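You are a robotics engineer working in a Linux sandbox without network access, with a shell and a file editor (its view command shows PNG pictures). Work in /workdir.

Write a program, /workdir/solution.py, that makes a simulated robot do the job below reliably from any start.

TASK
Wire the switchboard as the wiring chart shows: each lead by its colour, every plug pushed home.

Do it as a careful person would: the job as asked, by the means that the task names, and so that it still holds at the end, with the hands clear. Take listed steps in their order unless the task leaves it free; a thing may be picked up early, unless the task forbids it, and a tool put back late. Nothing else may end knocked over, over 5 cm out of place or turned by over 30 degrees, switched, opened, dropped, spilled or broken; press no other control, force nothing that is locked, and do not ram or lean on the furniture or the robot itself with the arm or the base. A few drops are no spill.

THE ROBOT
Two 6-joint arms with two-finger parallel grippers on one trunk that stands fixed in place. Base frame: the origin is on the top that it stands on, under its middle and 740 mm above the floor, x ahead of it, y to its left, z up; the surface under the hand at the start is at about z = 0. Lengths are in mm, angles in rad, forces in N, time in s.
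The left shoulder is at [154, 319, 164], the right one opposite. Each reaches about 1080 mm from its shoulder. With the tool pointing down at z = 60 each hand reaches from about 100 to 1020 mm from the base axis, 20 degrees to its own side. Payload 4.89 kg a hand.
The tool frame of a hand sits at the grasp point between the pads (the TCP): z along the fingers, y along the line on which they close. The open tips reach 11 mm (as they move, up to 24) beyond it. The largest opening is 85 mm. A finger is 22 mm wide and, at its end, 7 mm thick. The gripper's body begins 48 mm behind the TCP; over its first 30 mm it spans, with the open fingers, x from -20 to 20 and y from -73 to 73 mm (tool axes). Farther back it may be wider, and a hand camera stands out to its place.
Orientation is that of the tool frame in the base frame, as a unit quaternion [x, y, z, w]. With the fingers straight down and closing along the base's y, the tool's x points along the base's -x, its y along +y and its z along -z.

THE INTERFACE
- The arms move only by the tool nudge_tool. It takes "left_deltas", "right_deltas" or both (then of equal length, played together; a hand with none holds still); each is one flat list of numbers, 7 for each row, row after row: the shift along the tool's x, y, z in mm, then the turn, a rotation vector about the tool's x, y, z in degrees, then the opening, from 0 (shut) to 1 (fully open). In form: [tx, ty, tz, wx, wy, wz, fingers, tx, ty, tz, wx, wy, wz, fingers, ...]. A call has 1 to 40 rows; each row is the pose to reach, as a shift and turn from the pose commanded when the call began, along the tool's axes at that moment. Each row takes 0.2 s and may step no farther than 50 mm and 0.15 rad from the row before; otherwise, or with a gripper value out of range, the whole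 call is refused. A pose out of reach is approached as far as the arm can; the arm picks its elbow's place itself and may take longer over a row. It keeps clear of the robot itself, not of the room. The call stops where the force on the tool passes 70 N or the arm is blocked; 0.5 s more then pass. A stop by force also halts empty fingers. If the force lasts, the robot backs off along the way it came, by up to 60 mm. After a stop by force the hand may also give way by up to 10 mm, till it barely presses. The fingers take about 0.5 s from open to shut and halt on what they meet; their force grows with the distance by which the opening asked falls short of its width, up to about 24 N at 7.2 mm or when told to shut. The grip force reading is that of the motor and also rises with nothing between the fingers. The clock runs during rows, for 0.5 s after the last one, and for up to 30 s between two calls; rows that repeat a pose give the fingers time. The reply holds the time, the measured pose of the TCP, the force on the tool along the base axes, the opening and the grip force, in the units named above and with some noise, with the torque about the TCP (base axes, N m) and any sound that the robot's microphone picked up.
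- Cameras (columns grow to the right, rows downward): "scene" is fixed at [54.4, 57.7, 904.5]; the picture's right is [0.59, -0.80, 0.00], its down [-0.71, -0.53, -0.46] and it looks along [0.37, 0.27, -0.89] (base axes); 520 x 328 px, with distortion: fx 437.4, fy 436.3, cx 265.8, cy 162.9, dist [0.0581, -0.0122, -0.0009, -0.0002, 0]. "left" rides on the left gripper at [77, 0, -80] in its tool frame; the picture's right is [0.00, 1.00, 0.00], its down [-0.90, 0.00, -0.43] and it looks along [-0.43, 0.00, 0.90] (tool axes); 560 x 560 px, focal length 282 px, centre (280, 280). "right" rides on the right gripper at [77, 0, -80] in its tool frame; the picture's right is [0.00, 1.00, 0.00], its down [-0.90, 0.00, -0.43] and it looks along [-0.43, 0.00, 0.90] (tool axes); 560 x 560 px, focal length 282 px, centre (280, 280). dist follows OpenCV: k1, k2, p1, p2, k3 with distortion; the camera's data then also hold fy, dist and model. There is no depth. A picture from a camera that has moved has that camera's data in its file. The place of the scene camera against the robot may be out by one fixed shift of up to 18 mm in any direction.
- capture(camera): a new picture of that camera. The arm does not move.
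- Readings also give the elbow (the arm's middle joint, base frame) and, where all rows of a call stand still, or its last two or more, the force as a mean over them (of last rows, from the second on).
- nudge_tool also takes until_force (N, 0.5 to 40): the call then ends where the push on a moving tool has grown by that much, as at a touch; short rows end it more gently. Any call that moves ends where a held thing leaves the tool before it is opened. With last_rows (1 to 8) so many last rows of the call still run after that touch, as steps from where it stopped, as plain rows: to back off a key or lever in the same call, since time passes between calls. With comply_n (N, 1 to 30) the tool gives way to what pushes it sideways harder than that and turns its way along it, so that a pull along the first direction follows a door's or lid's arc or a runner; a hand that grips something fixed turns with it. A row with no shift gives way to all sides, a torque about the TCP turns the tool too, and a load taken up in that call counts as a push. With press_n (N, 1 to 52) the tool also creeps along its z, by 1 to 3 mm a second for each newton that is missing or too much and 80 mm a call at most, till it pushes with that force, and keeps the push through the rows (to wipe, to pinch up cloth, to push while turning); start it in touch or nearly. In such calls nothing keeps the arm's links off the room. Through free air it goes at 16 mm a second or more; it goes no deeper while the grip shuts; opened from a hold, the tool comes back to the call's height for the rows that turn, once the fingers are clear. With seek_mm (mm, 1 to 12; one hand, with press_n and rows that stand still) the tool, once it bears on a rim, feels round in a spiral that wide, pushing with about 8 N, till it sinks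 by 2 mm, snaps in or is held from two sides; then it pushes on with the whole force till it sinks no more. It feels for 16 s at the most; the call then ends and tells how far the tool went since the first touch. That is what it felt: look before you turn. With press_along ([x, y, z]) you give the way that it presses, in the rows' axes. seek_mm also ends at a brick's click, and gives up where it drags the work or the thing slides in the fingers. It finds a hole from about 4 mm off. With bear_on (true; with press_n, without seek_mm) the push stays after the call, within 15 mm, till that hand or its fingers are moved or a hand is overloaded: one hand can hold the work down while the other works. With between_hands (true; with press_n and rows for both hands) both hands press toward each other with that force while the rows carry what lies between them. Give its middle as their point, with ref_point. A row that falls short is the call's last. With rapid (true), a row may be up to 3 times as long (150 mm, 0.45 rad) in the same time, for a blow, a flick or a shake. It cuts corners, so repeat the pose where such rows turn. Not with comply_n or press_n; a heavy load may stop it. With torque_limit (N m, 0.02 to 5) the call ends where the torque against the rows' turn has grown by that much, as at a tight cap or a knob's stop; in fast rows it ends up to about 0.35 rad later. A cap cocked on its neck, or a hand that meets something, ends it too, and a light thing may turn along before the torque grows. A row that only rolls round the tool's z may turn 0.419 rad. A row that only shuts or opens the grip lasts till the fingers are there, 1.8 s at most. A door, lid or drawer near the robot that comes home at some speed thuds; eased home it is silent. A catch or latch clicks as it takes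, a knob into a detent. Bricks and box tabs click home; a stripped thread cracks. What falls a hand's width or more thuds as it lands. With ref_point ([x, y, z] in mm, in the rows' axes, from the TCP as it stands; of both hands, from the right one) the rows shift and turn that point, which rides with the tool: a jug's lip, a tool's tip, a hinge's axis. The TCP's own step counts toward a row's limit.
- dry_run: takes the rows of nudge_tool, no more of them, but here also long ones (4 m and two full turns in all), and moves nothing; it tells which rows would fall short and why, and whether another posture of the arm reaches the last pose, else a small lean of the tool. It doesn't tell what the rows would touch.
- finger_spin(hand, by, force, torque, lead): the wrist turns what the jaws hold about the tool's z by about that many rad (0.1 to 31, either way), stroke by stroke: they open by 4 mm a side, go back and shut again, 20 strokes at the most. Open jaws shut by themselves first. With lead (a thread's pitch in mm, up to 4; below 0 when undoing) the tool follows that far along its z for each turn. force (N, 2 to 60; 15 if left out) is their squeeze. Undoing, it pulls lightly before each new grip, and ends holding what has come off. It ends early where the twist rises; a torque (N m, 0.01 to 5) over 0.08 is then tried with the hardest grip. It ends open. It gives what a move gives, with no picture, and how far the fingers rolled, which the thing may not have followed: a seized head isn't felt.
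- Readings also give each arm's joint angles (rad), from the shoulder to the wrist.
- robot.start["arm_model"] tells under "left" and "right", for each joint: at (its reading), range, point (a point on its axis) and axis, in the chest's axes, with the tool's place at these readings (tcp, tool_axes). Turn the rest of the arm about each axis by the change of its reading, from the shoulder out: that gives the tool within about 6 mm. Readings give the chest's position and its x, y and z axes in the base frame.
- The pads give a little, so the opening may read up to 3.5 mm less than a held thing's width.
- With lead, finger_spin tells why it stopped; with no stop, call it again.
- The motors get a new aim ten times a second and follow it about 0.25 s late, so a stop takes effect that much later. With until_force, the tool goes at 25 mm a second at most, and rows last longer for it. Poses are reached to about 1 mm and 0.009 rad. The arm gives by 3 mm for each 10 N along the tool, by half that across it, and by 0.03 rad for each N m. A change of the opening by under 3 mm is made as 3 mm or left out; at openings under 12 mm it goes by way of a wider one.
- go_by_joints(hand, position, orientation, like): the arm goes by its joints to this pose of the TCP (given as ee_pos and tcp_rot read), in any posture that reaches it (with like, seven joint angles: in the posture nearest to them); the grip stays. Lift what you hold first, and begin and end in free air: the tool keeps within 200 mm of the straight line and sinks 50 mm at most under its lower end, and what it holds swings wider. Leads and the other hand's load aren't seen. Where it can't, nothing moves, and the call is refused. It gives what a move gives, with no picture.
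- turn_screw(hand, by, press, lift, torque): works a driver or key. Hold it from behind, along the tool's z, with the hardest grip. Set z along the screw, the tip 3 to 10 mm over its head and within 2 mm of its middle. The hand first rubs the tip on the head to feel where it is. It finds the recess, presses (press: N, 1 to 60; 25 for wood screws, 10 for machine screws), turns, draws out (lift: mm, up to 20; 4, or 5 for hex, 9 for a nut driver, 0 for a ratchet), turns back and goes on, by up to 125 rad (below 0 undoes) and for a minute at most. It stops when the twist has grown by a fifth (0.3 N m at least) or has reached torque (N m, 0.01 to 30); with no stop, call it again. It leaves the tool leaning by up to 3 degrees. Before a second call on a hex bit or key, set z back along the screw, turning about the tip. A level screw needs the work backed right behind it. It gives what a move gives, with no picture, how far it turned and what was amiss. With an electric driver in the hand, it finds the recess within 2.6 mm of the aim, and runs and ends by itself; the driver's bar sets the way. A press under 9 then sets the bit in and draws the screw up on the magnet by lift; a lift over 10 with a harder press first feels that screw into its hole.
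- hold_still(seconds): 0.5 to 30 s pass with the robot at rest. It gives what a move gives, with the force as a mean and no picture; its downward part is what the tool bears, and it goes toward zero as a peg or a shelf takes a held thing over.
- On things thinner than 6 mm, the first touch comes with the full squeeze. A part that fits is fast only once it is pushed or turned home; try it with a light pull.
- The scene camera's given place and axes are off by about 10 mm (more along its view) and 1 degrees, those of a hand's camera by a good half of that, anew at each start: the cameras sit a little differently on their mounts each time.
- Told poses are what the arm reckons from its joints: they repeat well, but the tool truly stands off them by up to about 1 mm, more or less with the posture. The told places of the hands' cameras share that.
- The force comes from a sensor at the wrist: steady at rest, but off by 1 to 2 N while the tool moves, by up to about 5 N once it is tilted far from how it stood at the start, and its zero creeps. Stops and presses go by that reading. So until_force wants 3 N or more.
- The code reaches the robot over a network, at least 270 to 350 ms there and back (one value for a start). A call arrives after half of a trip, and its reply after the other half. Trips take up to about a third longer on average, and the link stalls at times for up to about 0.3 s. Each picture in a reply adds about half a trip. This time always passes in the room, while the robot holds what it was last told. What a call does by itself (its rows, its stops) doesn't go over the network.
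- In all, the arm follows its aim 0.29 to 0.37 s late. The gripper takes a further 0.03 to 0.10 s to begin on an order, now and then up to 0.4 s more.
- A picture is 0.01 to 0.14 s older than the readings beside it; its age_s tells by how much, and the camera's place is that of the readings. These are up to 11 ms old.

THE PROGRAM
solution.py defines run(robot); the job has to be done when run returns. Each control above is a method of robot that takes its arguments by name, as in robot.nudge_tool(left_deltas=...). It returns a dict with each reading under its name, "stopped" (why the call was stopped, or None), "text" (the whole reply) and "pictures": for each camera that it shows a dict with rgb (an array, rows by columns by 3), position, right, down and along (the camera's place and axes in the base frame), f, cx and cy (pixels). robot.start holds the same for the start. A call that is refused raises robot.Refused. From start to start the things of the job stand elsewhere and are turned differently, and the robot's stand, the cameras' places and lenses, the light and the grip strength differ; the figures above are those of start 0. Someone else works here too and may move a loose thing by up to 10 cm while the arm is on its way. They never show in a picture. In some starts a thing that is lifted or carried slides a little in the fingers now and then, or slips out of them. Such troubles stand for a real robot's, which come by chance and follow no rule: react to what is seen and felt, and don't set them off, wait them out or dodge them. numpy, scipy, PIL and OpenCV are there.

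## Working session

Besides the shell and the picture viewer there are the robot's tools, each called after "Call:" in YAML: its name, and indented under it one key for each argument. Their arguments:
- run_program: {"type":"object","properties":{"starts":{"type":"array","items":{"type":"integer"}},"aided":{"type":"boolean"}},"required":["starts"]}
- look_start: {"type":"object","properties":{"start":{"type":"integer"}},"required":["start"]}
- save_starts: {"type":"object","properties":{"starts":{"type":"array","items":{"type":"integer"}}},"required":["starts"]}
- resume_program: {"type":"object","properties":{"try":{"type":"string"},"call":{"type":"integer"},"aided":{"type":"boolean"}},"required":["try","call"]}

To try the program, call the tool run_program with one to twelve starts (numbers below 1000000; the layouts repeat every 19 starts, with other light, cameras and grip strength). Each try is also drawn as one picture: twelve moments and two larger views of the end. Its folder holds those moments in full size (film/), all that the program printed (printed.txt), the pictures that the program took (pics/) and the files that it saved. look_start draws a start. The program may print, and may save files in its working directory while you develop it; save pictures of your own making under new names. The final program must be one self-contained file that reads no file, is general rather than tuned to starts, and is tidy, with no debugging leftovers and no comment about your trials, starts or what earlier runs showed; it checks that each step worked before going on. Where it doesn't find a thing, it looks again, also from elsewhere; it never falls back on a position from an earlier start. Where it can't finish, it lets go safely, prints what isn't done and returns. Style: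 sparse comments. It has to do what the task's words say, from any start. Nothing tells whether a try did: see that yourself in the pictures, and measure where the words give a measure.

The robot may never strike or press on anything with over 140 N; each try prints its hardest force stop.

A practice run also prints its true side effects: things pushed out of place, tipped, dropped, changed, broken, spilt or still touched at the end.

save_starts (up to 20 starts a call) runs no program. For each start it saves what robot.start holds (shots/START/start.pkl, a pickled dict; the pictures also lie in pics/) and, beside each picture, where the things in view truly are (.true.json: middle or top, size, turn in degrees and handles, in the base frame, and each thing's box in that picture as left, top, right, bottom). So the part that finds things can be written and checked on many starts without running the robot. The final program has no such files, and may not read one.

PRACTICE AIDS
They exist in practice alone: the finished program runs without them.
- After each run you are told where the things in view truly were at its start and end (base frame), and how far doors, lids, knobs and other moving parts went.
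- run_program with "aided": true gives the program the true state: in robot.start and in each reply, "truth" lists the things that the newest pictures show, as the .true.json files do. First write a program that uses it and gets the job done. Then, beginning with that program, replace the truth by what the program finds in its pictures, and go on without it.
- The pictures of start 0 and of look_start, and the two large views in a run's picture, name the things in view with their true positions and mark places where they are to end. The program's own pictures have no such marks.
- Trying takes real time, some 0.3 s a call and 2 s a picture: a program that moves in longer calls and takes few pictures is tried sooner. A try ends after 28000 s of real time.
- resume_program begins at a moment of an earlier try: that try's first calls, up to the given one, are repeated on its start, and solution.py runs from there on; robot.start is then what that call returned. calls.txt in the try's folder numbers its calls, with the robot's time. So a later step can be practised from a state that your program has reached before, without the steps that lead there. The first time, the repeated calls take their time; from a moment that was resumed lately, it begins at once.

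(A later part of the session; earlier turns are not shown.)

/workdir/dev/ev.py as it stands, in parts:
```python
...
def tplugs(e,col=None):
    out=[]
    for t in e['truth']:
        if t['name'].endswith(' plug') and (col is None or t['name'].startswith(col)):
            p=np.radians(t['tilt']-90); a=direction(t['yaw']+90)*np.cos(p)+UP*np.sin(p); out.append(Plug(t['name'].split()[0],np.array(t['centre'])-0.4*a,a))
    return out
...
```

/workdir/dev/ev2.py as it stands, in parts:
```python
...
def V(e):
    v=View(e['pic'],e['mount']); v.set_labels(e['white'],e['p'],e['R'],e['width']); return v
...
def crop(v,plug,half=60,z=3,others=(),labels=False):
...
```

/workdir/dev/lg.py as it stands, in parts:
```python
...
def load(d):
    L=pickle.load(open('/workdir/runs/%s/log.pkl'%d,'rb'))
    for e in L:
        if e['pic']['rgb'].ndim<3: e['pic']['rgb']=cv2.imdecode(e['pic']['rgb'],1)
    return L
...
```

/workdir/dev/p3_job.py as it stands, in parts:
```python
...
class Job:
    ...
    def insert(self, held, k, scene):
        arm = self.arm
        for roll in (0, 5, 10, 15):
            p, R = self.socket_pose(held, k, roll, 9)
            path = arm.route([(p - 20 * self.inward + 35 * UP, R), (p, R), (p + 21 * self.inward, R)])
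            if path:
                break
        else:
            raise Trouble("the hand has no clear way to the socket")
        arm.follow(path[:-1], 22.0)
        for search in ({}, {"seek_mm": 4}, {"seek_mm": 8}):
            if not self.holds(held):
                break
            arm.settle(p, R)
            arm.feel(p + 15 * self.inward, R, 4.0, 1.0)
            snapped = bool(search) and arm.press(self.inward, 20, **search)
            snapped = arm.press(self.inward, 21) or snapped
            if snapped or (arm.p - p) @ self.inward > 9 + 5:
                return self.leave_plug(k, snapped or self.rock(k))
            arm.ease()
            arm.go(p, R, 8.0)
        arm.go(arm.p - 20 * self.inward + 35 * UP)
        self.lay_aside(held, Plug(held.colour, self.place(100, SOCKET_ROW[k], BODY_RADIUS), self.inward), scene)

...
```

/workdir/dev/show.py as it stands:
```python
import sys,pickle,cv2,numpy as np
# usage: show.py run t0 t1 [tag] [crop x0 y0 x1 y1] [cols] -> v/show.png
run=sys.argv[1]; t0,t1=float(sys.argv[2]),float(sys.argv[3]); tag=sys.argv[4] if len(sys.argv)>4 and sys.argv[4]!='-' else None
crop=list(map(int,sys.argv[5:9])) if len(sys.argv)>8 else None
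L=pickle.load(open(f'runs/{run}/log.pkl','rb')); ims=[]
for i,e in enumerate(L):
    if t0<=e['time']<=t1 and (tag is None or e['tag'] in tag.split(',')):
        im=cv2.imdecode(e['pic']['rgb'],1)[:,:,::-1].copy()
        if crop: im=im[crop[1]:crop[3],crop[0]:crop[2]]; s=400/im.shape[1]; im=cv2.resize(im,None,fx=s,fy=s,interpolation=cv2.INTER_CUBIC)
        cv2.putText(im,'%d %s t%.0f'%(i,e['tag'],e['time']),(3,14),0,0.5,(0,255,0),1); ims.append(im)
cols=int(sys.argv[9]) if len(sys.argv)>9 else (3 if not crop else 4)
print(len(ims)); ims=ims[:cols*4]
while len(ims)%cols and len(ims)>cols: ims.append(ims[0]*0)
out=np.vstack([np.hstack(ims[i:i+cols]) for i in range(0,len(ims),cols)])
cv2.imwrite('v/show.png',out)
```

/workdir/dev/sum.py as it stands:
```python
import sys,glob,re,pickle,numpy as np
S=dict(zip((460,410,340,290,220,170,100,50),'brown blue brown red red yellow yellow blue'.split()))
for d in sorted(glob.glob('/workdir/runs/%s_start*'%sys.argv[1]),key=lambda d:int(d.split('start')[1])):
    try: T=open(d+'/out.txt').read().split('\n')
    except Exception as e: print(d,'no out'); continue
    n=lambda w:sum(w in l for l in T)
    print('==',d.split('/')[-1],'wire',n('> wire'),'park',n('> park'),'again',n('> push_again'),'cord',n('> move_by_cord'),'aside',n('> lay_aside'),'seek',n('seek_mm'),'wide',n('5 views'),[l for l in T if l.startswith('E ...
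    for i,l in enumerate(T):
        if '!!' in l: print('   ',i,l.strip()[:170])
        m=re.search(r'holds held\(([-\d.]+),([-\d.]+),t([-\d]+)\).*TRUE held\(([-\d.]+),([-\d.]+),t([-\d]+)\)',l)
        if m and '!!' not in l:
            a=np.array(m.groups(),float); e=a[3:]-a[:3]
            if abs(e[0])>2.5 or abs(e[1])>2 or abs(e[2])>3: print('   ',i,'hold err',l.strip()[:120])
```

Call:
run_program:
  starts: [17,26,29,33,47,102,250,1003]
  aided: true

```text
start 17: the program ran to its end; ended at 459 s after 322 calls; force stops 0; side effects: none; picture: runs/015_start17/film.png
truly, at the start (base frame, mm): brown lead middle [231.0, 175.0, 5.0]; brown plug middle [308.0, 189.0, 6.0], turned -106.0 degrees; brown plug middle [293.0, 122.0, 6.0], turned -106.0 degrees; red lead middle [272.0, 364.0, 3.0]; red plug middle [325.0, 424.0, 6.0], turned -67.0 degrees; red plug middle [351.0, 361.0, 6.0], turned -67.0 degrees; yellow lead middle [308.0, 252.0, 3.0]; yellow plug middle [372.0, 299.0, 6.0], turned -78.0 degrees; yellow plug middle [385.0, 233.0, 6.0], turned -78.0 degrees; blue lead middle [239.0, 241.0, 2.0]; blue plug middle [367.0, 466.0, 6.0], turned -90.0 degrees; blue plug middle [367.0, 16.0, 6.0], turned -92.0 degrees; pump plunger middle [430.0, -95.0, 60.0], turned -90.0 degrees; pump barrel middle [360.0, -95.0, 52.0], turned -90.0 degrees; dip tube middle [285.0, -95.0, 57.0], turned -90.0 degrees; starch bottle middle [310.0, -245.0, 64.0], turned -90.0 degrees
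truly, at the end (base frame, mm): brown lead middle [349.0, 401.0, 27.0]; brown plug middle [417.0, 460.0, 36.0], turned -90.0 degrees; brown plug middle [417.0, 340.0, 36.0], turned -90.0 degrees; red lead middle [345.0, 255.0, 29.0]; red plug middle [417.0, 290.0, 36.0], turned -90.0 degrees; red plug middle [417.0, 220.0, 36.0], turned -90.0 degrees; yellow lead middle [345.0, 135.0, 29.0]; yellow plug middle [417.0, 170.0, 36.0], turned -90.0 degrees; yellow plug middle [417.0, 100.0, 36.0], turned -90.0 degrees; blue lead middle [267.0, 234.0, 11.0]; blue plug middle [417.0, 410.0, 36.0], turned -90.0 degrees; blue plug middle [417.0, 50.0, 36.0], turned -90.0 degrees; starch bottle middle [310.0, -245.0, 64.0], turned -90.0 degrees; dip tube middle [285.0, -95.0, 57.0], turned -90.0 degrees; pump barrel middle [360.0, -95.0, 52.0], turned -90.0 degrees; pump plunger middle [430.0, -95.0, 60.0], turned -90.0 degrees

start 26: the program ran to its end; ended at 470 s after 312 calls; force stops 0; side effects: none; picture: runs/015_start26/film.png
truly, at the start (base frame, mm): brown lead middle [240.0, 91.0, 6.0]; brown plug middle [265.0, 167.0, 10.0], turned -43.0 degrees; brown plug middle [318.0, 117.0, 6.0], turned -47.0 degrees; red lead middle [256.0, 380.0, 3.0]; red plug middle [334.0, 396.0, 6.0], turned -104.0 degrees; red plug middle [318.0, 330.0, 6.0], turned -103.0 degrees; yellow lead middle [285.0, 201.0, 3.0]; yellow plug middle [348.0, 251.0, 6.0], turned -77.0 degrees; yellow plug middle [363.0, 184.0, 6.0], turned -77.0 degrees; blue lead middle [233.0, 199.0, 2.0]; blue plug middle [328.0, 442.0, 6.0], turned -82.0 degrees; blue plug middle [395.0, -3.0, 6.0], turned -82.0 degrees; pump plunger middle [430.0, -95.0, 60.0], turned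 -90.0 degrees; wiring chart middle [633.0, 250.0, 132.0], turned -91.0 degrees; pump barrel middle [360.0, -95.0, 52.0], turned -90.0 degrees; leaflet middle [629.0, -265.0, 133.0], turned -90.0 degrees
truly, at the end (base frame, mm): brown lead middle [363.0, 416.0, 30.0]; brown plug middle [417.0, 340.0, 36.0], turned -91.0 degrees; brown plug middle [417.0, 460.0, 36.0], turned -90.0 degrees; red lead middle [345.0, 255.0, 30.0]; red plug middle [417.0, 290.0, 36.0], turned -90.0 degrees; red plug middle [417.0, 220.0, 36.0], turned -90.0 degrees; yellow lead middle [345.0, 135.0, 30.0]; yellow plug middle [417.0, 170.0, 36.0], turned -90.0 degrees; yellow plug middle [417.0, 100.0, 36.0], turned -90.0 degrees; blue lead middle [271.0, 210.0, 10.0]; blue plug middle [417.0, 410.0, 36.0], turned -90.0 degrees; blue plug middle [417.0, 50.0, 36.0], turned -90.0 degrees; leaflet middle [629.0, -265.0, 133.0], turned -90.0 degrees; pump plunger middle [430.0, -95.0, 60.0], turned -90.0 degrees; spray head middle [445.0, -300.0, 25.0], turned -90.0 degrees; starch bottle middle [310.0, -245.0, 64.0], turned -90.0 degrees

start 29: the program ran to its end; ended at 488 s after 351 calls; force stops 0; side effects: none; picture: runs/015_start29/film.png
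truly, at the start (base frame, mm): brown lead middle [284.0, 112.0, 3.0]; brown plug middle [355.0, 148.0, 6.0], turned -88.0 degrees; brown plug middle [357.0, 80.0, 6.0], turned -88.0 degrees; red lead middle [309.0, 391.0, 3.0]; red plug middle [388.0, 399.0, 6.0], turned -109.0 degrees; red plug middle [366.0, 335.0, 6.0], turned -109.0 degrees; yellow lead middle [265.0, 257.0, 3.0]; yellow plug middle [338.0, 289.0, 6.0], turned -91.0 degrees; yellow plug middle [337.0, 221.0, 6.0], turned -91.0 degrees; blue lead middle [238.0, 267.0, 2.0]; blue plug middle [389.0, 477.0, 6.0], turned -96.0 degrees; blue plug middle [340.0, 29.0, 6.0], turned -96.0 degrees; pump barrel middle [360.0, -95.0, 52.0], turned -90.0 degrees; pump plunger middle [430.0, -95.0, 60.0], turned -90.0 degrees; dip tube middle [285.0, -95.0, 57.0], turned -90.0 degrees; wiring chart middle [639.0, 218.0, 132.0], turned -89.0 degrees
truly, at the end (base frame, mm): brown lead middle [349.0, 402.0, 27.0]; brown plug middle [417.0, 460.0, 36.0], turned -90.0 degrees; brown plug middle [417.0, 340.0, 36.0], turned -91.0 degrees; red lead middle [345.0, 255.0, 30.0]; red plug middle [417.0, 290.0, 36.0], turned -90.0 degrees; red plug middle [417.0, 220.0, 36.0], turned -90.0 degrees; yellow lead middle [345.0, 135.0, 30.0]; yellow plug middle [417.0, 170.0, 36.0], turned -90.0 degrees; yellow plug middle [417.0, 100.0, 36.0], turned -90.0 degrees; blue lead middle [268.0, 242.0, 11.0]; blue plug middle [417.0, 410.0, 36.0], turned -91.0 degrees; blue plug middle [417.0, 50.0, 36.0], turned -90.0 degrees; starch bottle middle [310.0, -245.0, 64.0], turned -90.0 degrees; dip tube middle [285.0, -95.0, 57.0], turned -90.0 degrees; pump barrel middle [360.0, -95.0, 52.0], turned -90.0 degrees;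 pump plunger middle [430.0, -95.0, 60.0], turned -90.0 degrees

start 33: the program ran to its end; ended at 468 s after 325 calls; force stops 0; side effects: none; picture: runs/015_start33/film.png
truly, at the start (base frame, mm): brown lead middle [280.0, 122.0, 3.0]; brown plug middle [358.0, 142.0, 6.0], turned -100.0 degrees; brown plug middle [346.0, 75.0, 6.0], turned -100.0 degrees; red lead middle [269.0, 350.0, 3.0]; red plug middle [340.0, 384.0, 6.0], turned -90.0 degrees; red plug middle [341.0, 316.0, 6.0], turned -90.0 degrees; yellow lead middle [257.0, 226.0, 3.0]; yellow plug middle [322.0, 272.0, 6.0], turned -80.0 degrees; yellow plug middle [334.0, 205.0, 6.0], turned -80.0 degrees; blue lead middle [239.0, 269.0, 2.0]; blue plug middle [368.0, 493.0, 6.0], turned -90.0 degrees; blue plug middle [367.0, 43.0, 6.0], turned -90.0 degrees; pump plunger middle [430.0, -95.0, 60.0], turned -90.0 degrees; pump barrel middle [360.0, -95.0, 52.0], turned -90.0 degrees; dip tube middle [285.0, -95.0, 57.0], turned -90.0 degrees; wiring chart middle [638.0, 246.0, 132.0], turned -88.0 degrees
truly, at the end (base frame, mm): brown lead middle [349.0, 401.0, 27.0]; brown plug middle [417.0, 460.0, 36.0], turned -90.0 degrees; brown plug middle [417.0, 340.0, 36.0], turned -90.0 degrees; red lead middle [345.0, 255.0, 29.0]; red plug middle [417.0, 290.0, 36.0], turned -90.0 degrees; red plug middle [417.0, 220.0, 36.0], turned -90.0 degrees; yellow lead middle [345.0, 135.0, 30.0]; yellow plug middle [417.0, 170.0, 36.0], turned -90.0 degrees; yellow plug middle [417.0, 100.0, 36.0], turned -90.0 degrees; blue lead middle [268.0, 241.0, 10.0]; blue plug middle [417.0, 410.0, 36.0], turned -90.0 degrees; blue plug middle [417.0, 50.0, 36.0], turned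 -90.0 degrees; leaflet middle [629.0, -265.0, 133.0], turned -90.0 degrees; starch bottle middle [310.0, -245.0, 64.0], turned -90.0 degrees; pump plunger middle [430.0, -95.0, 60.0], turned -90.0 degrees; spray head middle [445.0, -300.0, 25.0], turned -90.0 degrees

start 47: the program ran to its end; ended at 491 s after 363 calls; force stops 0; side effects: none; picture: runs/015_start47/film.png
truly, at the start (base frame, mm): brown lead middle [318.0, 117.0, 3.0]; brown plug middle [386.0, 159.0, 6.0], turned -84.0 degrees; brown plug middle [393.0, 91.0, 6.0], turned -84.0 degrees; red lead middle [285.0, 429.0, 5.0]; red plug middle [360.0, 416.0, 6.0], turned -127.0 degrees; red plug middle [326.0, 359.0, 6.0], turned -126.0 degrees; yellow lead middle [311.0, 255.0, 3.0]; yellow plug middle [374.0, 304.0, 6.0], turned -77.0 degrees; yellow plug middle [389.0, 238.0, 6.0], turned -77.0 degrees; blue lead middle [250.0, 241.0, 3.0]; blue plug middle [363.0, 469.0, 7.0], turned -84.0 degrees; blue plug middle [393.0, 14.0, 6.0], turned -90.0 degrees; pump plunger middle [430.0, -95.0, 60.0], turned -90.0 degrees; pump barrel middle [360.0, -95.0, 52.0], turned -90.0 degrees; wiring chart middle [638.0, 255.0, 132.0], turned -90.0 degrees; leaflet middle [629.0, -265.0, 133.0], turned -90.0 degrees
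truly, at the end (base frame, mm): brown lead middle [349.0, 401.0, 28.0]; brown plug middle [417.0, 460.0, 36.0], turned -90.0 degrees; brown plug middle [417.0, 340.0, 36.0], turned -90.0 degrees; red lead middle [345.0, 265.0, 31.0]; red plug middle [417.0, 290.0, 36.0], turned -90.0 degrees; red plug middle [415.0, 221.0, 36.0], turned -92.0 degrees; yellow lead middle [345.0, 135.0, 30.0]; yellow plug middle [417.0, 170.0, 36.0], turned -90.0 degrees; yellow plug middle [417.0, 100.0, 36.0], turned -90.0 degrees; blue lead middle [271.0, 235.0, 11.0]; blue plug middle [417.0, 410.0, 36.0], turned -90.0 degrees; blue plug middle [417.0, 50.0, 36.0], turned -90.0 degrees; leaflet middle [629.0, -265.0, 133.0], turned -90.0 degrees; pump plunger middle [430.0, -95.0, 60.0], turned -90.0 degrees; spray head middle [445.0, -299.0, 25.0], turned -90.0 degrees; starch bottle middle [310.0, -245.0, 64.0], turned -90.0 degrees

start 102: the program ran to its end; ended at 534 s after 371 calls; force stops 0; side effects: none; picture: runs/015_start102/film.png
truly, at the start (base frame, mm): brown lead middle [240.0, 91.0, 6.0]; brown plug middle [265.0, 167.0, 10.0], turned -43.0 degrees; brown plug middle [318.0, 117.0, 6.0], turned -47.0 degrees; red lead middle [256.0, 380.0, 3.0]; red plug middle [334.0, 396.0, 6.0], turned -104.0 degrees; red plug middle [318.0, 330.0, 6.0], turned -103.0 degrees; yellow lead middle [285.0, 201.0, 3.0]; yellow plug middle [348.0, 251.0, 6.0], turned -77.0 degrees; yellow plug middle [363.0, 184.0, 6.0], turned -77.0 degrees; blue lead middle [233.0, 199.0, 2.0]; blue plug middle [328.0, 442.0, 6.0], turned -82.0 degrees; blue plug middle [395.0, -3.0, 6.0], turned -82.0 degrees; pump barrel middle [360.0, -95.0, 52.0], turned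 -90.0 degrees; pump plunger middle [430.0, -95.0, 60.0], turned -90.0 degrees; dip tube middle [285.0, -95.0, 57.0], turned -90.0 degrees; wiring chart middle [633.0, 250.0, 132.0], turned -91.0 degrees
truly, at the end (base frame, mm): brown lead middle [397.0, 424.0, 55.0]; brown plug middle [415.0, 460.0, 35.0], turned 93.0 degrees; brown plug middle [417.0, 341.0, 36.0], turned -92.0 degrees; red lead middle [345.0, 255.0, 30.0]; red plug middle [417.0, 290.0, 36.0], turned -90.0 degrees; red plug middle [417.0, 220.0, 36.0], turned -90.0 degrees; yellow lead middle [345.0, 135.0, 30.0]; yellow plug middle [417.0, 170.0, 36.0], turned -90.0 degrees; yellow plug middle [417.0, 100.0, 36.0], turned -90.0 degrees; blue lead middle [271.0, 216.0, 11.0]; blue plug middle [417.0, 410.0, 36.0], turned -90.0 degrees; blue plug middle [417.0, 50.0, 36.0], turned -90.0 degrees; starch bottle middle [310.0, -245.0, 64.0], turned -90.0 degrees; dip tube middle [285.0, -95.0, 57.0], turned -90.0 degrees; pump barrel middle [360.0, -95.0, 52.0], turned -90.0 degrees; pump plunger middle [430.0, -95.0, 60.0], turned -90.0 degrees

start 250: the program ran to its end; ended at 450 s after 321 calls; force stops 0; side effects: none; picture: runs/015_start250/film.png
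truly, at the start (base frame, mm): brown lead middle [251.0, 96.0, 6.0]; brown plug middle [305.0, 148.0, 6.0], turned -72.0 degrees; brown plug middle [326.0, 108.0, 6.0], turned -57.0 degrees; red lead middle [282.0, 352.0, 3.0]; red plug middle [344.0, 401.0, 6.0], turned -77.0 degrees; red plug middle [360.0, 335.0, 6.0], turned -77.0 degrees; yellow lead middle [289.0, 227.0, 3.0]; yellow plug middle [352.0, 275.0, 6.0], turned -78.0 degrees; yellow plug middle [366.0, 209.0, 6.0], turned -78.0 degrees; blue lead middle [249.0, 272.0, 2.0]; blue plug middle [375.0, 499.0, 6.0], turned -90.0 degrees; blue plug middle [379.0, 49.0, 6.0], turned -87.0 degrees; pump plunger middle [430.0, -95.0, 60.0], turned -90.0 degrees; wiring chart middle [638.0, 255.0, 132.0], turned -90.0 degrees; pump barrel middle [360.0, -95.0, 52.0], turned -90.0 degrees; leaflet middle [629.0, -265.0, 133.0], turned -90.0 degrees
truly, at the end (base frame, mm): brown lead middle [349.0, 401.0, 28.0]; brown plug middle [417.0, 460.0, 36.0], turned -90.0 degrees; brown plug middle [417.0, 340.0, 36.0], turned -90.0 degrees; red lead middle [345.0, 255.0, 30.0]; red plug middle [417.0, 290.0, 36.0], turned -90.0 degrees; red plug middle [417.0, 220.0, 36.0], turned -90.0 degrees; yellow lead middle [345.0, 135.0, 30.0]; yellow plug middle [417.0, 170.0, 36.0], turned -90.0 degrees; yellow plug middle [417.0, 100.0, 36.0], turned -90.0 degrees; blue lead middle [268.0, 242.0, 11.0]; blue plug middle [417.0, 410.0, 36.0], turned -90.0 degrees; blue plug middle [417.0, 50.0, 36.0], turned -90.0 degrees; leaflet middle [629.0, -265.0, 133.0], turned -90.0 degrees; pump plunger middle [430.0, -95.0, 60.0], turned -90.0 degrees; spray head middle [445.0, -300.0, 25.0], turned -90.0 degrees; starch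 bottle middle [310.0, -245.0, 64.0], turned -90.0 degrees

start 1003: the program ran to its end; ended at 473 s after 320 calls; force stops 0; side effects: none; picture: runs/015_start1003/film.png
truly, at the start (base frame, mm): brown lead middle [302.0, 97.0, 3.0]; brown plug middle [351.0, 157.0, 6.0], turned -60.0 degrees; brown plug middle [385.0, 98.0, 6.0], turned -60.0 degrees; red lead middle [263.0, 395.0, 3.0]; red plug middle [342.0, 392.0, 6.0], turned -118.0 degrees; red plug middle [310.0, 331.0, 6.0], turned -118.0 degrees; yellow lead middle [304.0, 280.0, 3.0]; yellow plug middle [381.0, 300.0, 6.0], turned -101.0 degrees; yellow plug middle [368.0, 234.0, 6.0], turned -101.0 degrees; blue lead middle [229.0, 292.0, 2.0]; blue plug middle [371.0, 508.0, 6.0], turned -94.0 degrees; blue plug middle [342.0, 59.0, 6.0], turned -94.0 degrees; pump plunger middle [430.0, -95.0, 60.0], turned -90.0 degrees; pump barrel middle [360.0, -95.0, 52.0], turned -90.0 degrees; dip tube middle [285.0, -95.0, 57.0], turned -90.0 degrees; wiring chart middle [637.0, 189.0, 132.0], turned -89.0 degrees
truly, at the end (base frame, mm): brown lead middle [349.0, 404.0, 29.0]; brown plug middle [417.0, 460.0, 36.0], turned -89.0 degrees; brown plug middle [417.0, 340.0, 36.0], turned -90.0 degrees; red lead middle [345.0, 254.0, 30.0]; red plug middle [417.0, 290.0, 36.0], turned -90.0 degrees; red plug middle [417.0, 220.0, 36.0], turned -90.0 degrees; yellow lead middle [345.0, 134.0, 30.0]; yellow plug middle [417.0, 170.0, 36.0], turned -89.0 degrees; yellow plug middle [417.0, 100.0, 36.0], turned -90.0 degrees; blue lead middle [267.0, 239.0, 10.0]; blue plug middle [417.0, 410.0, 36.0], turned -90.0 degrees; blue plug middle [417.0, 50.0, 36.0], turned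 -90.0 degrees; starch bottle middle [310.0, -245.0, 64.0], turned -90.0 degrees; dip tube middle [285.0, -95.0, 57.0], turned -90.0 degrees; pump barrel middle [360.0, -95.0, 52.0], turned -90.0 degrees; pump plunger middle [430.0, -95.0, 60.0], turned -90.0 degrees
```

```bash
cd /workdir && python3 dev/sum.py 015; grep -h "stop text" runs/015_start17/out.txt | cut -c1-260; for d in runs/015_start*; do grep -A1 "hanging" $d/out.txt | grep -v "insert\|^--" | cut -c1-110; done
```

```text
== 015_start17 wire 8 park 1 again 0 cord 0 aside 0 seek 0 wide 0 ['END cpu 40 []']
== 015_start26 wire 8 park 1 again 0 cord 0 aside 0 seek 0 wide 0 ['END cpu 41 []']
== 015_start29 wire 8 park 1 again 1 cord 0 aside 0 seek 0 wide 0 ['END cpu 41 []']
== 015_start33 wire 8 park 1 again 0 cord 0 aside 0 seek 0 wide 0 ['END cpu 42 []']
== 015_start47 wire 9 park 1 again 0 cord 1 aside 1 seek 0 wide 0 ['END cpu 41 []']
== 015_start102 wire 9 park 1 again 2 cord 0 aside 0 seek 0 wide 0 ['END cpu 51 []']
    58 !! close_on Trouble('a finger came down on something') [261.1 162.2  26.3] 18.0
    74 hold err holds held(-3.1,18.3,t-1) TRUE held(-4.0,17.6,t-180) w12.8
    76 hold err holds held(-3.1,18.3,t-1) TRUE held(-4.4,18.3,t179) w12.8
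    83 !! close_on Trouble('a finger came down on something') [408.  455.5  65.2] 20.5
== 015_start250 wire 8 park 1 again 0 cord 0 aside 0 seek 0 wide 0 ['END cpu 44 []']
== 015_start1003 wire 8 park 1 again 0 cord 0 aside 0 seek 0 wide 0 ['END cpu 43 []']
   stop text: stopped in row 17 (left hand): the force on the tool changed by as much as was asked; the commanded pose now lies on the row's line, as far along as the tool got [304.6 191.   24.3] [0.2 0.1 0.8] ['close_on'] {'until_force': 3.5}
     hanging [347.6 155.4 255.2] [(((-111.0), (-30.0), (38.0)), 6), (((-90.0), (-36.0), (33.0)), 6), (((2.0), 
   read_scene 3 views in proud[] [br(221,132,6 h-0 p-0) br(240,98,6 h20 p-0) re(312,331,6 h-29 p0) re(343,391,
     hanging [371.5 399.3 254.5] [(((-74.0), (-19.0), (33.0)), 16), (((-72.0), (-18.0), (32.0)), 16), (((2.0),
     hanging [275.6 179.  254.5] [(((-22.0), (-53.0), (37.0)), 14), (((-19.0), (-47.0), (37.0)), 15), (((8.0),
   read_scene 3 views in proud[] [br(240,152,16 h-3 p-1) br(247,150,7 h40 p1) re(317,330,6 h-14 p0) re(330,397
     hanging [303.8 190.1 255.3] [(((-81.0), (-2.0), (33.0)), 11), (((-77.0), (-2.0), (33.0)), 12), (((3.0), (
   read_scene 3 views in proud[] [br(235,200,6 h0 p0) br(235,175,6 h31 p-0) re(324,425,6 h24 p-0) re(351,362,6
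     hanging [368.6 401.4 255. ] [(((-64.0), (-20.0), (29.0)), 13), (((8.0), (-0.0), (235.0)), 89)]
     hanging [250.2  58.9 254.9] [(((-58.0), (-10.0), (27.0)), 12), (((-52.0), (-3.0), (26.0)), 13), (((4.0), 
   read_scene 3 views in proud[] [br(241,38,6 h-11 p0) br(251,115,6 h-3 p-1) re(345,401,6 h14 p-0) re(360,335,
     hanging [371.3 398.9 253.5] [(((-74.0), (-36.0), (32.0)), 16), (((-71.0), (-30.0), (30.0)), 14), (((4.0),
     hanging [278.  180.1 254.7] [(((-24.0), (-57.0), (37.0)), 13), (((-22.0), (-52.0), (37.0)), 14), (((8.0),
   stop text: stopped in row 18 (left hand): the force on the tool changed by as much as was asked; the comman
     hanging [220.1  54.7 254.1] [(((-53.0), (-12.0), (28.0)), 15), (((-43.0), (-5.0), (28.0)), 18), (((3.0), 
   read_scene 3 views in proud[] [br(221,112,6 h-4 p-1) br(211,41,6 h-7 p-0) re(365,337,6 h-19 p-0) re(386,401
     hanging [369.7 401.9 254.9] [(((-68.0), (-24.0), (33.0)), 13), (((-68.0), (-23.0), (33.0)), 13), (((4.0),
     hanging [236.   57.7 254.8] [(((-49.0), (-4.0), (27.0)), 15), (((-38.0), (5.0), (28.0)), 18), (((4.0), (0
   read_scene 3 views in proud[] [br(246,19,6 h-13 p1) br(239,113,6 h2 p-1) re(340,384,6 h1 p-0) re(340,316,6 
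     hanging [369.9 399.5 254.2] [(((-67.0), (-22.0), (31.0)), 13), (((5.0), (-0.0), (237.0)), 88)]
     hanging [383.7 157.7 255.7] [(((-42.0), (-52.0), (40.0)), 25), (((-28.0), (-62.0), (48.0)), 31), (((2.0),
   read_scene 3 views in proud[] [br(290,133,6 h7 p-0) br(259,194,6 h3 p-1) re(360,416,6 h-35 p-1) re(326,359,
     hanging [370.2 399.7 254.8] [(((-75.0), (-36.0), (34.0)), 15), (((-72.0), (-30.0), (32.0)), 14), (((4.0),
```

```bash
cd /workdir
sed -n 52,96p runs/015_start102/out.txt | cut -c1-170; cat > /tmp/a.py <<'EOF'
exec(open('/workdir/dev/ev2.py').read())
L=load('015_start102')
ims=[]
for i,e in enumerate(L):
    if e['tag'] in('pick','holds','leave_plug') and e['time']>320:
        v=V(e); T=tplugs(e,'brown')
        if not T: continue
        t=min(T,key=lambda t:np.linalg.norm(t.centre-e['p']))
        im=crop(v,t,70,2); cv2.putText(im,'%d %s t%.0f'%(i,e['tag'],e['time']),(3,14),0,0.5,(0,255,0),1); ims.append(np.vstack([im,crop(v,t,70,2,labels=True)]))
ims=ims[:12]
while len(ims)%6: ims.append(ims[0]*0)
cv2.imwrite('/workdir/v/show.png',np.vstack([np.hstack(ims[i:i+6]) for i in range(0,len(ims),6)]))
EOF
python3 /tmp/a.py
```

```text
     holds held(-2.9,18.0,t0) TRUE held(-2.9,17.7,t0) w12.1
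     press 21  SNAP [413.4 409.8  54. ] F[-22.5   3.6   5.5]
    out 1 blue -0.3
   read_scene 3 views in13456 proud[] [br(240,152,16 h-3 p0) br(247,150,7 h41 p2) bl(394,-4,6 h7 p-0)]
  > wire [[0 2] ] t330
    plan_grip br(240,152,16 h-3 p0) [G(3, 17.5, 0, 0, 0) 19]
    plan_grip br(247,150,7 h41 p2) [G(-5, 18, 0, -30, 0) 10]
!! close_on Trouble('a finger came down on something') [261.1 162.2  26.3] 18.0
 > recover [] t344
   read_scene 3 views in13456 proud[] [br(247,146,6 h45 p-0) br(231,166,6 h17 p-1) bl(394,-4,6 h7 p-0)]
  > wire [[0 2] ] t354
    plan_grip br(231,166,6 h17 p-1) [G(3, 17.5, 0, 0, 5) 19]
    plan_grip br(247,146,6 h45 p-0) [G(3, 17.5, 0, 0, 0) 0]
     close_on [ 0.4  0.5 -0.5] w12.1 F[ 0.  -0.1  0.5]
    holds held(-2.5,18.3,t-0) TRUE held(-3.6,17.4,t2) w12.1
   > insert [held(-2.5,18.3,t-0) 2 ] t374
     holds held(-2.5,18.3,t-0) TRUE held(-3.0,18.4,t2) w12.1
     press 21  SNAP [413.3 339.8  54.6] F[-19.1   0.8   5.8]
    out 1 brown -0.6
   read_scene 3 views in123456 proud[] [br(279,242,6 h-89 p1) bl(394,-4,6 h7 p-0)]
  > wire [[0 2] ] t397
    plan_grip br(279,242,6 h-89 p1) [G(3, 22, 0, 0, 0) 0]
     close_on [ 0.5  0.1 -0.3] w12.8 F[1.1 0.3 1.1]
    holds held(-3.1,18.3,t-1) TRUE held(-4.0,17.6,t-180) w12.8
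   > insert [held(-3.1,18.3,t-1) 0 ] t415
     holds held(-3.1,18.3,t-1) TRUE held(-4.4,18.3,t179) w12.8
     press 21  SNAP [413.6 456.7  54. ] F[-14.9   1.2   3.4]
    out 1 brown -1.9
    out 3 brown 2.5
    out 3 brown 3.1
   read_scene 3 views in0123456 proud[0, 2] [bl(394,-4,6 h7 p-1)]
  > push_again [0 ] t443
!! close_on Trouble('a finger came down on something') [408.  455.5  65.2] 20.5
 > recover [] t455
    out 3 brown 3.0
    out 3 brown 5.1
   read_scene 3 views in0123456 proud[2] [bl(394,-4,6 h7 p-0)]
  > push_again [2 ] t464
    close_on [0.3 0.8 0.6] w12.1 F[0.4 4.6 0.6]
    press 28  none [408.7 340.6  53.8] F[-27.4   6.4   8.2]
    out 1 brown -0.1
    out 3 brown 2.5
   read_scene 3 views in0123456 proud[] [bl(394,-4,6 h7 p-1)]
  > wire [[7] ] t494
    plan_grip bl(394,-4,6 h7 p-1) [G(3, 22, 0, -5, -5) 0]Traceback (most recent call last):
  File "/tmp/a.py", line 9, in <module>
    im=crop(v,t,70,2); cv2.putText(im,'%d %s t%.0f'%(i,e['tag'],e['time']),(3,14),0,0.5,(0,255,0),1); ims.append(np.vstack([im,crop(v,t,70,2,labels=True)]))
  File "<string>", line 15, in crop
cv2.error: OpenCV(4.12.0) /io/opencv/modules/imgproc/src/resize.cpp:4208: error: (-215:Assertion failed) !ssize.empty() in function 'resize'
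```

```bash
cd /workdir && python3 dev/show.py 015_start102 385 445 - 80 30 480 430 4
```

```text
11
```

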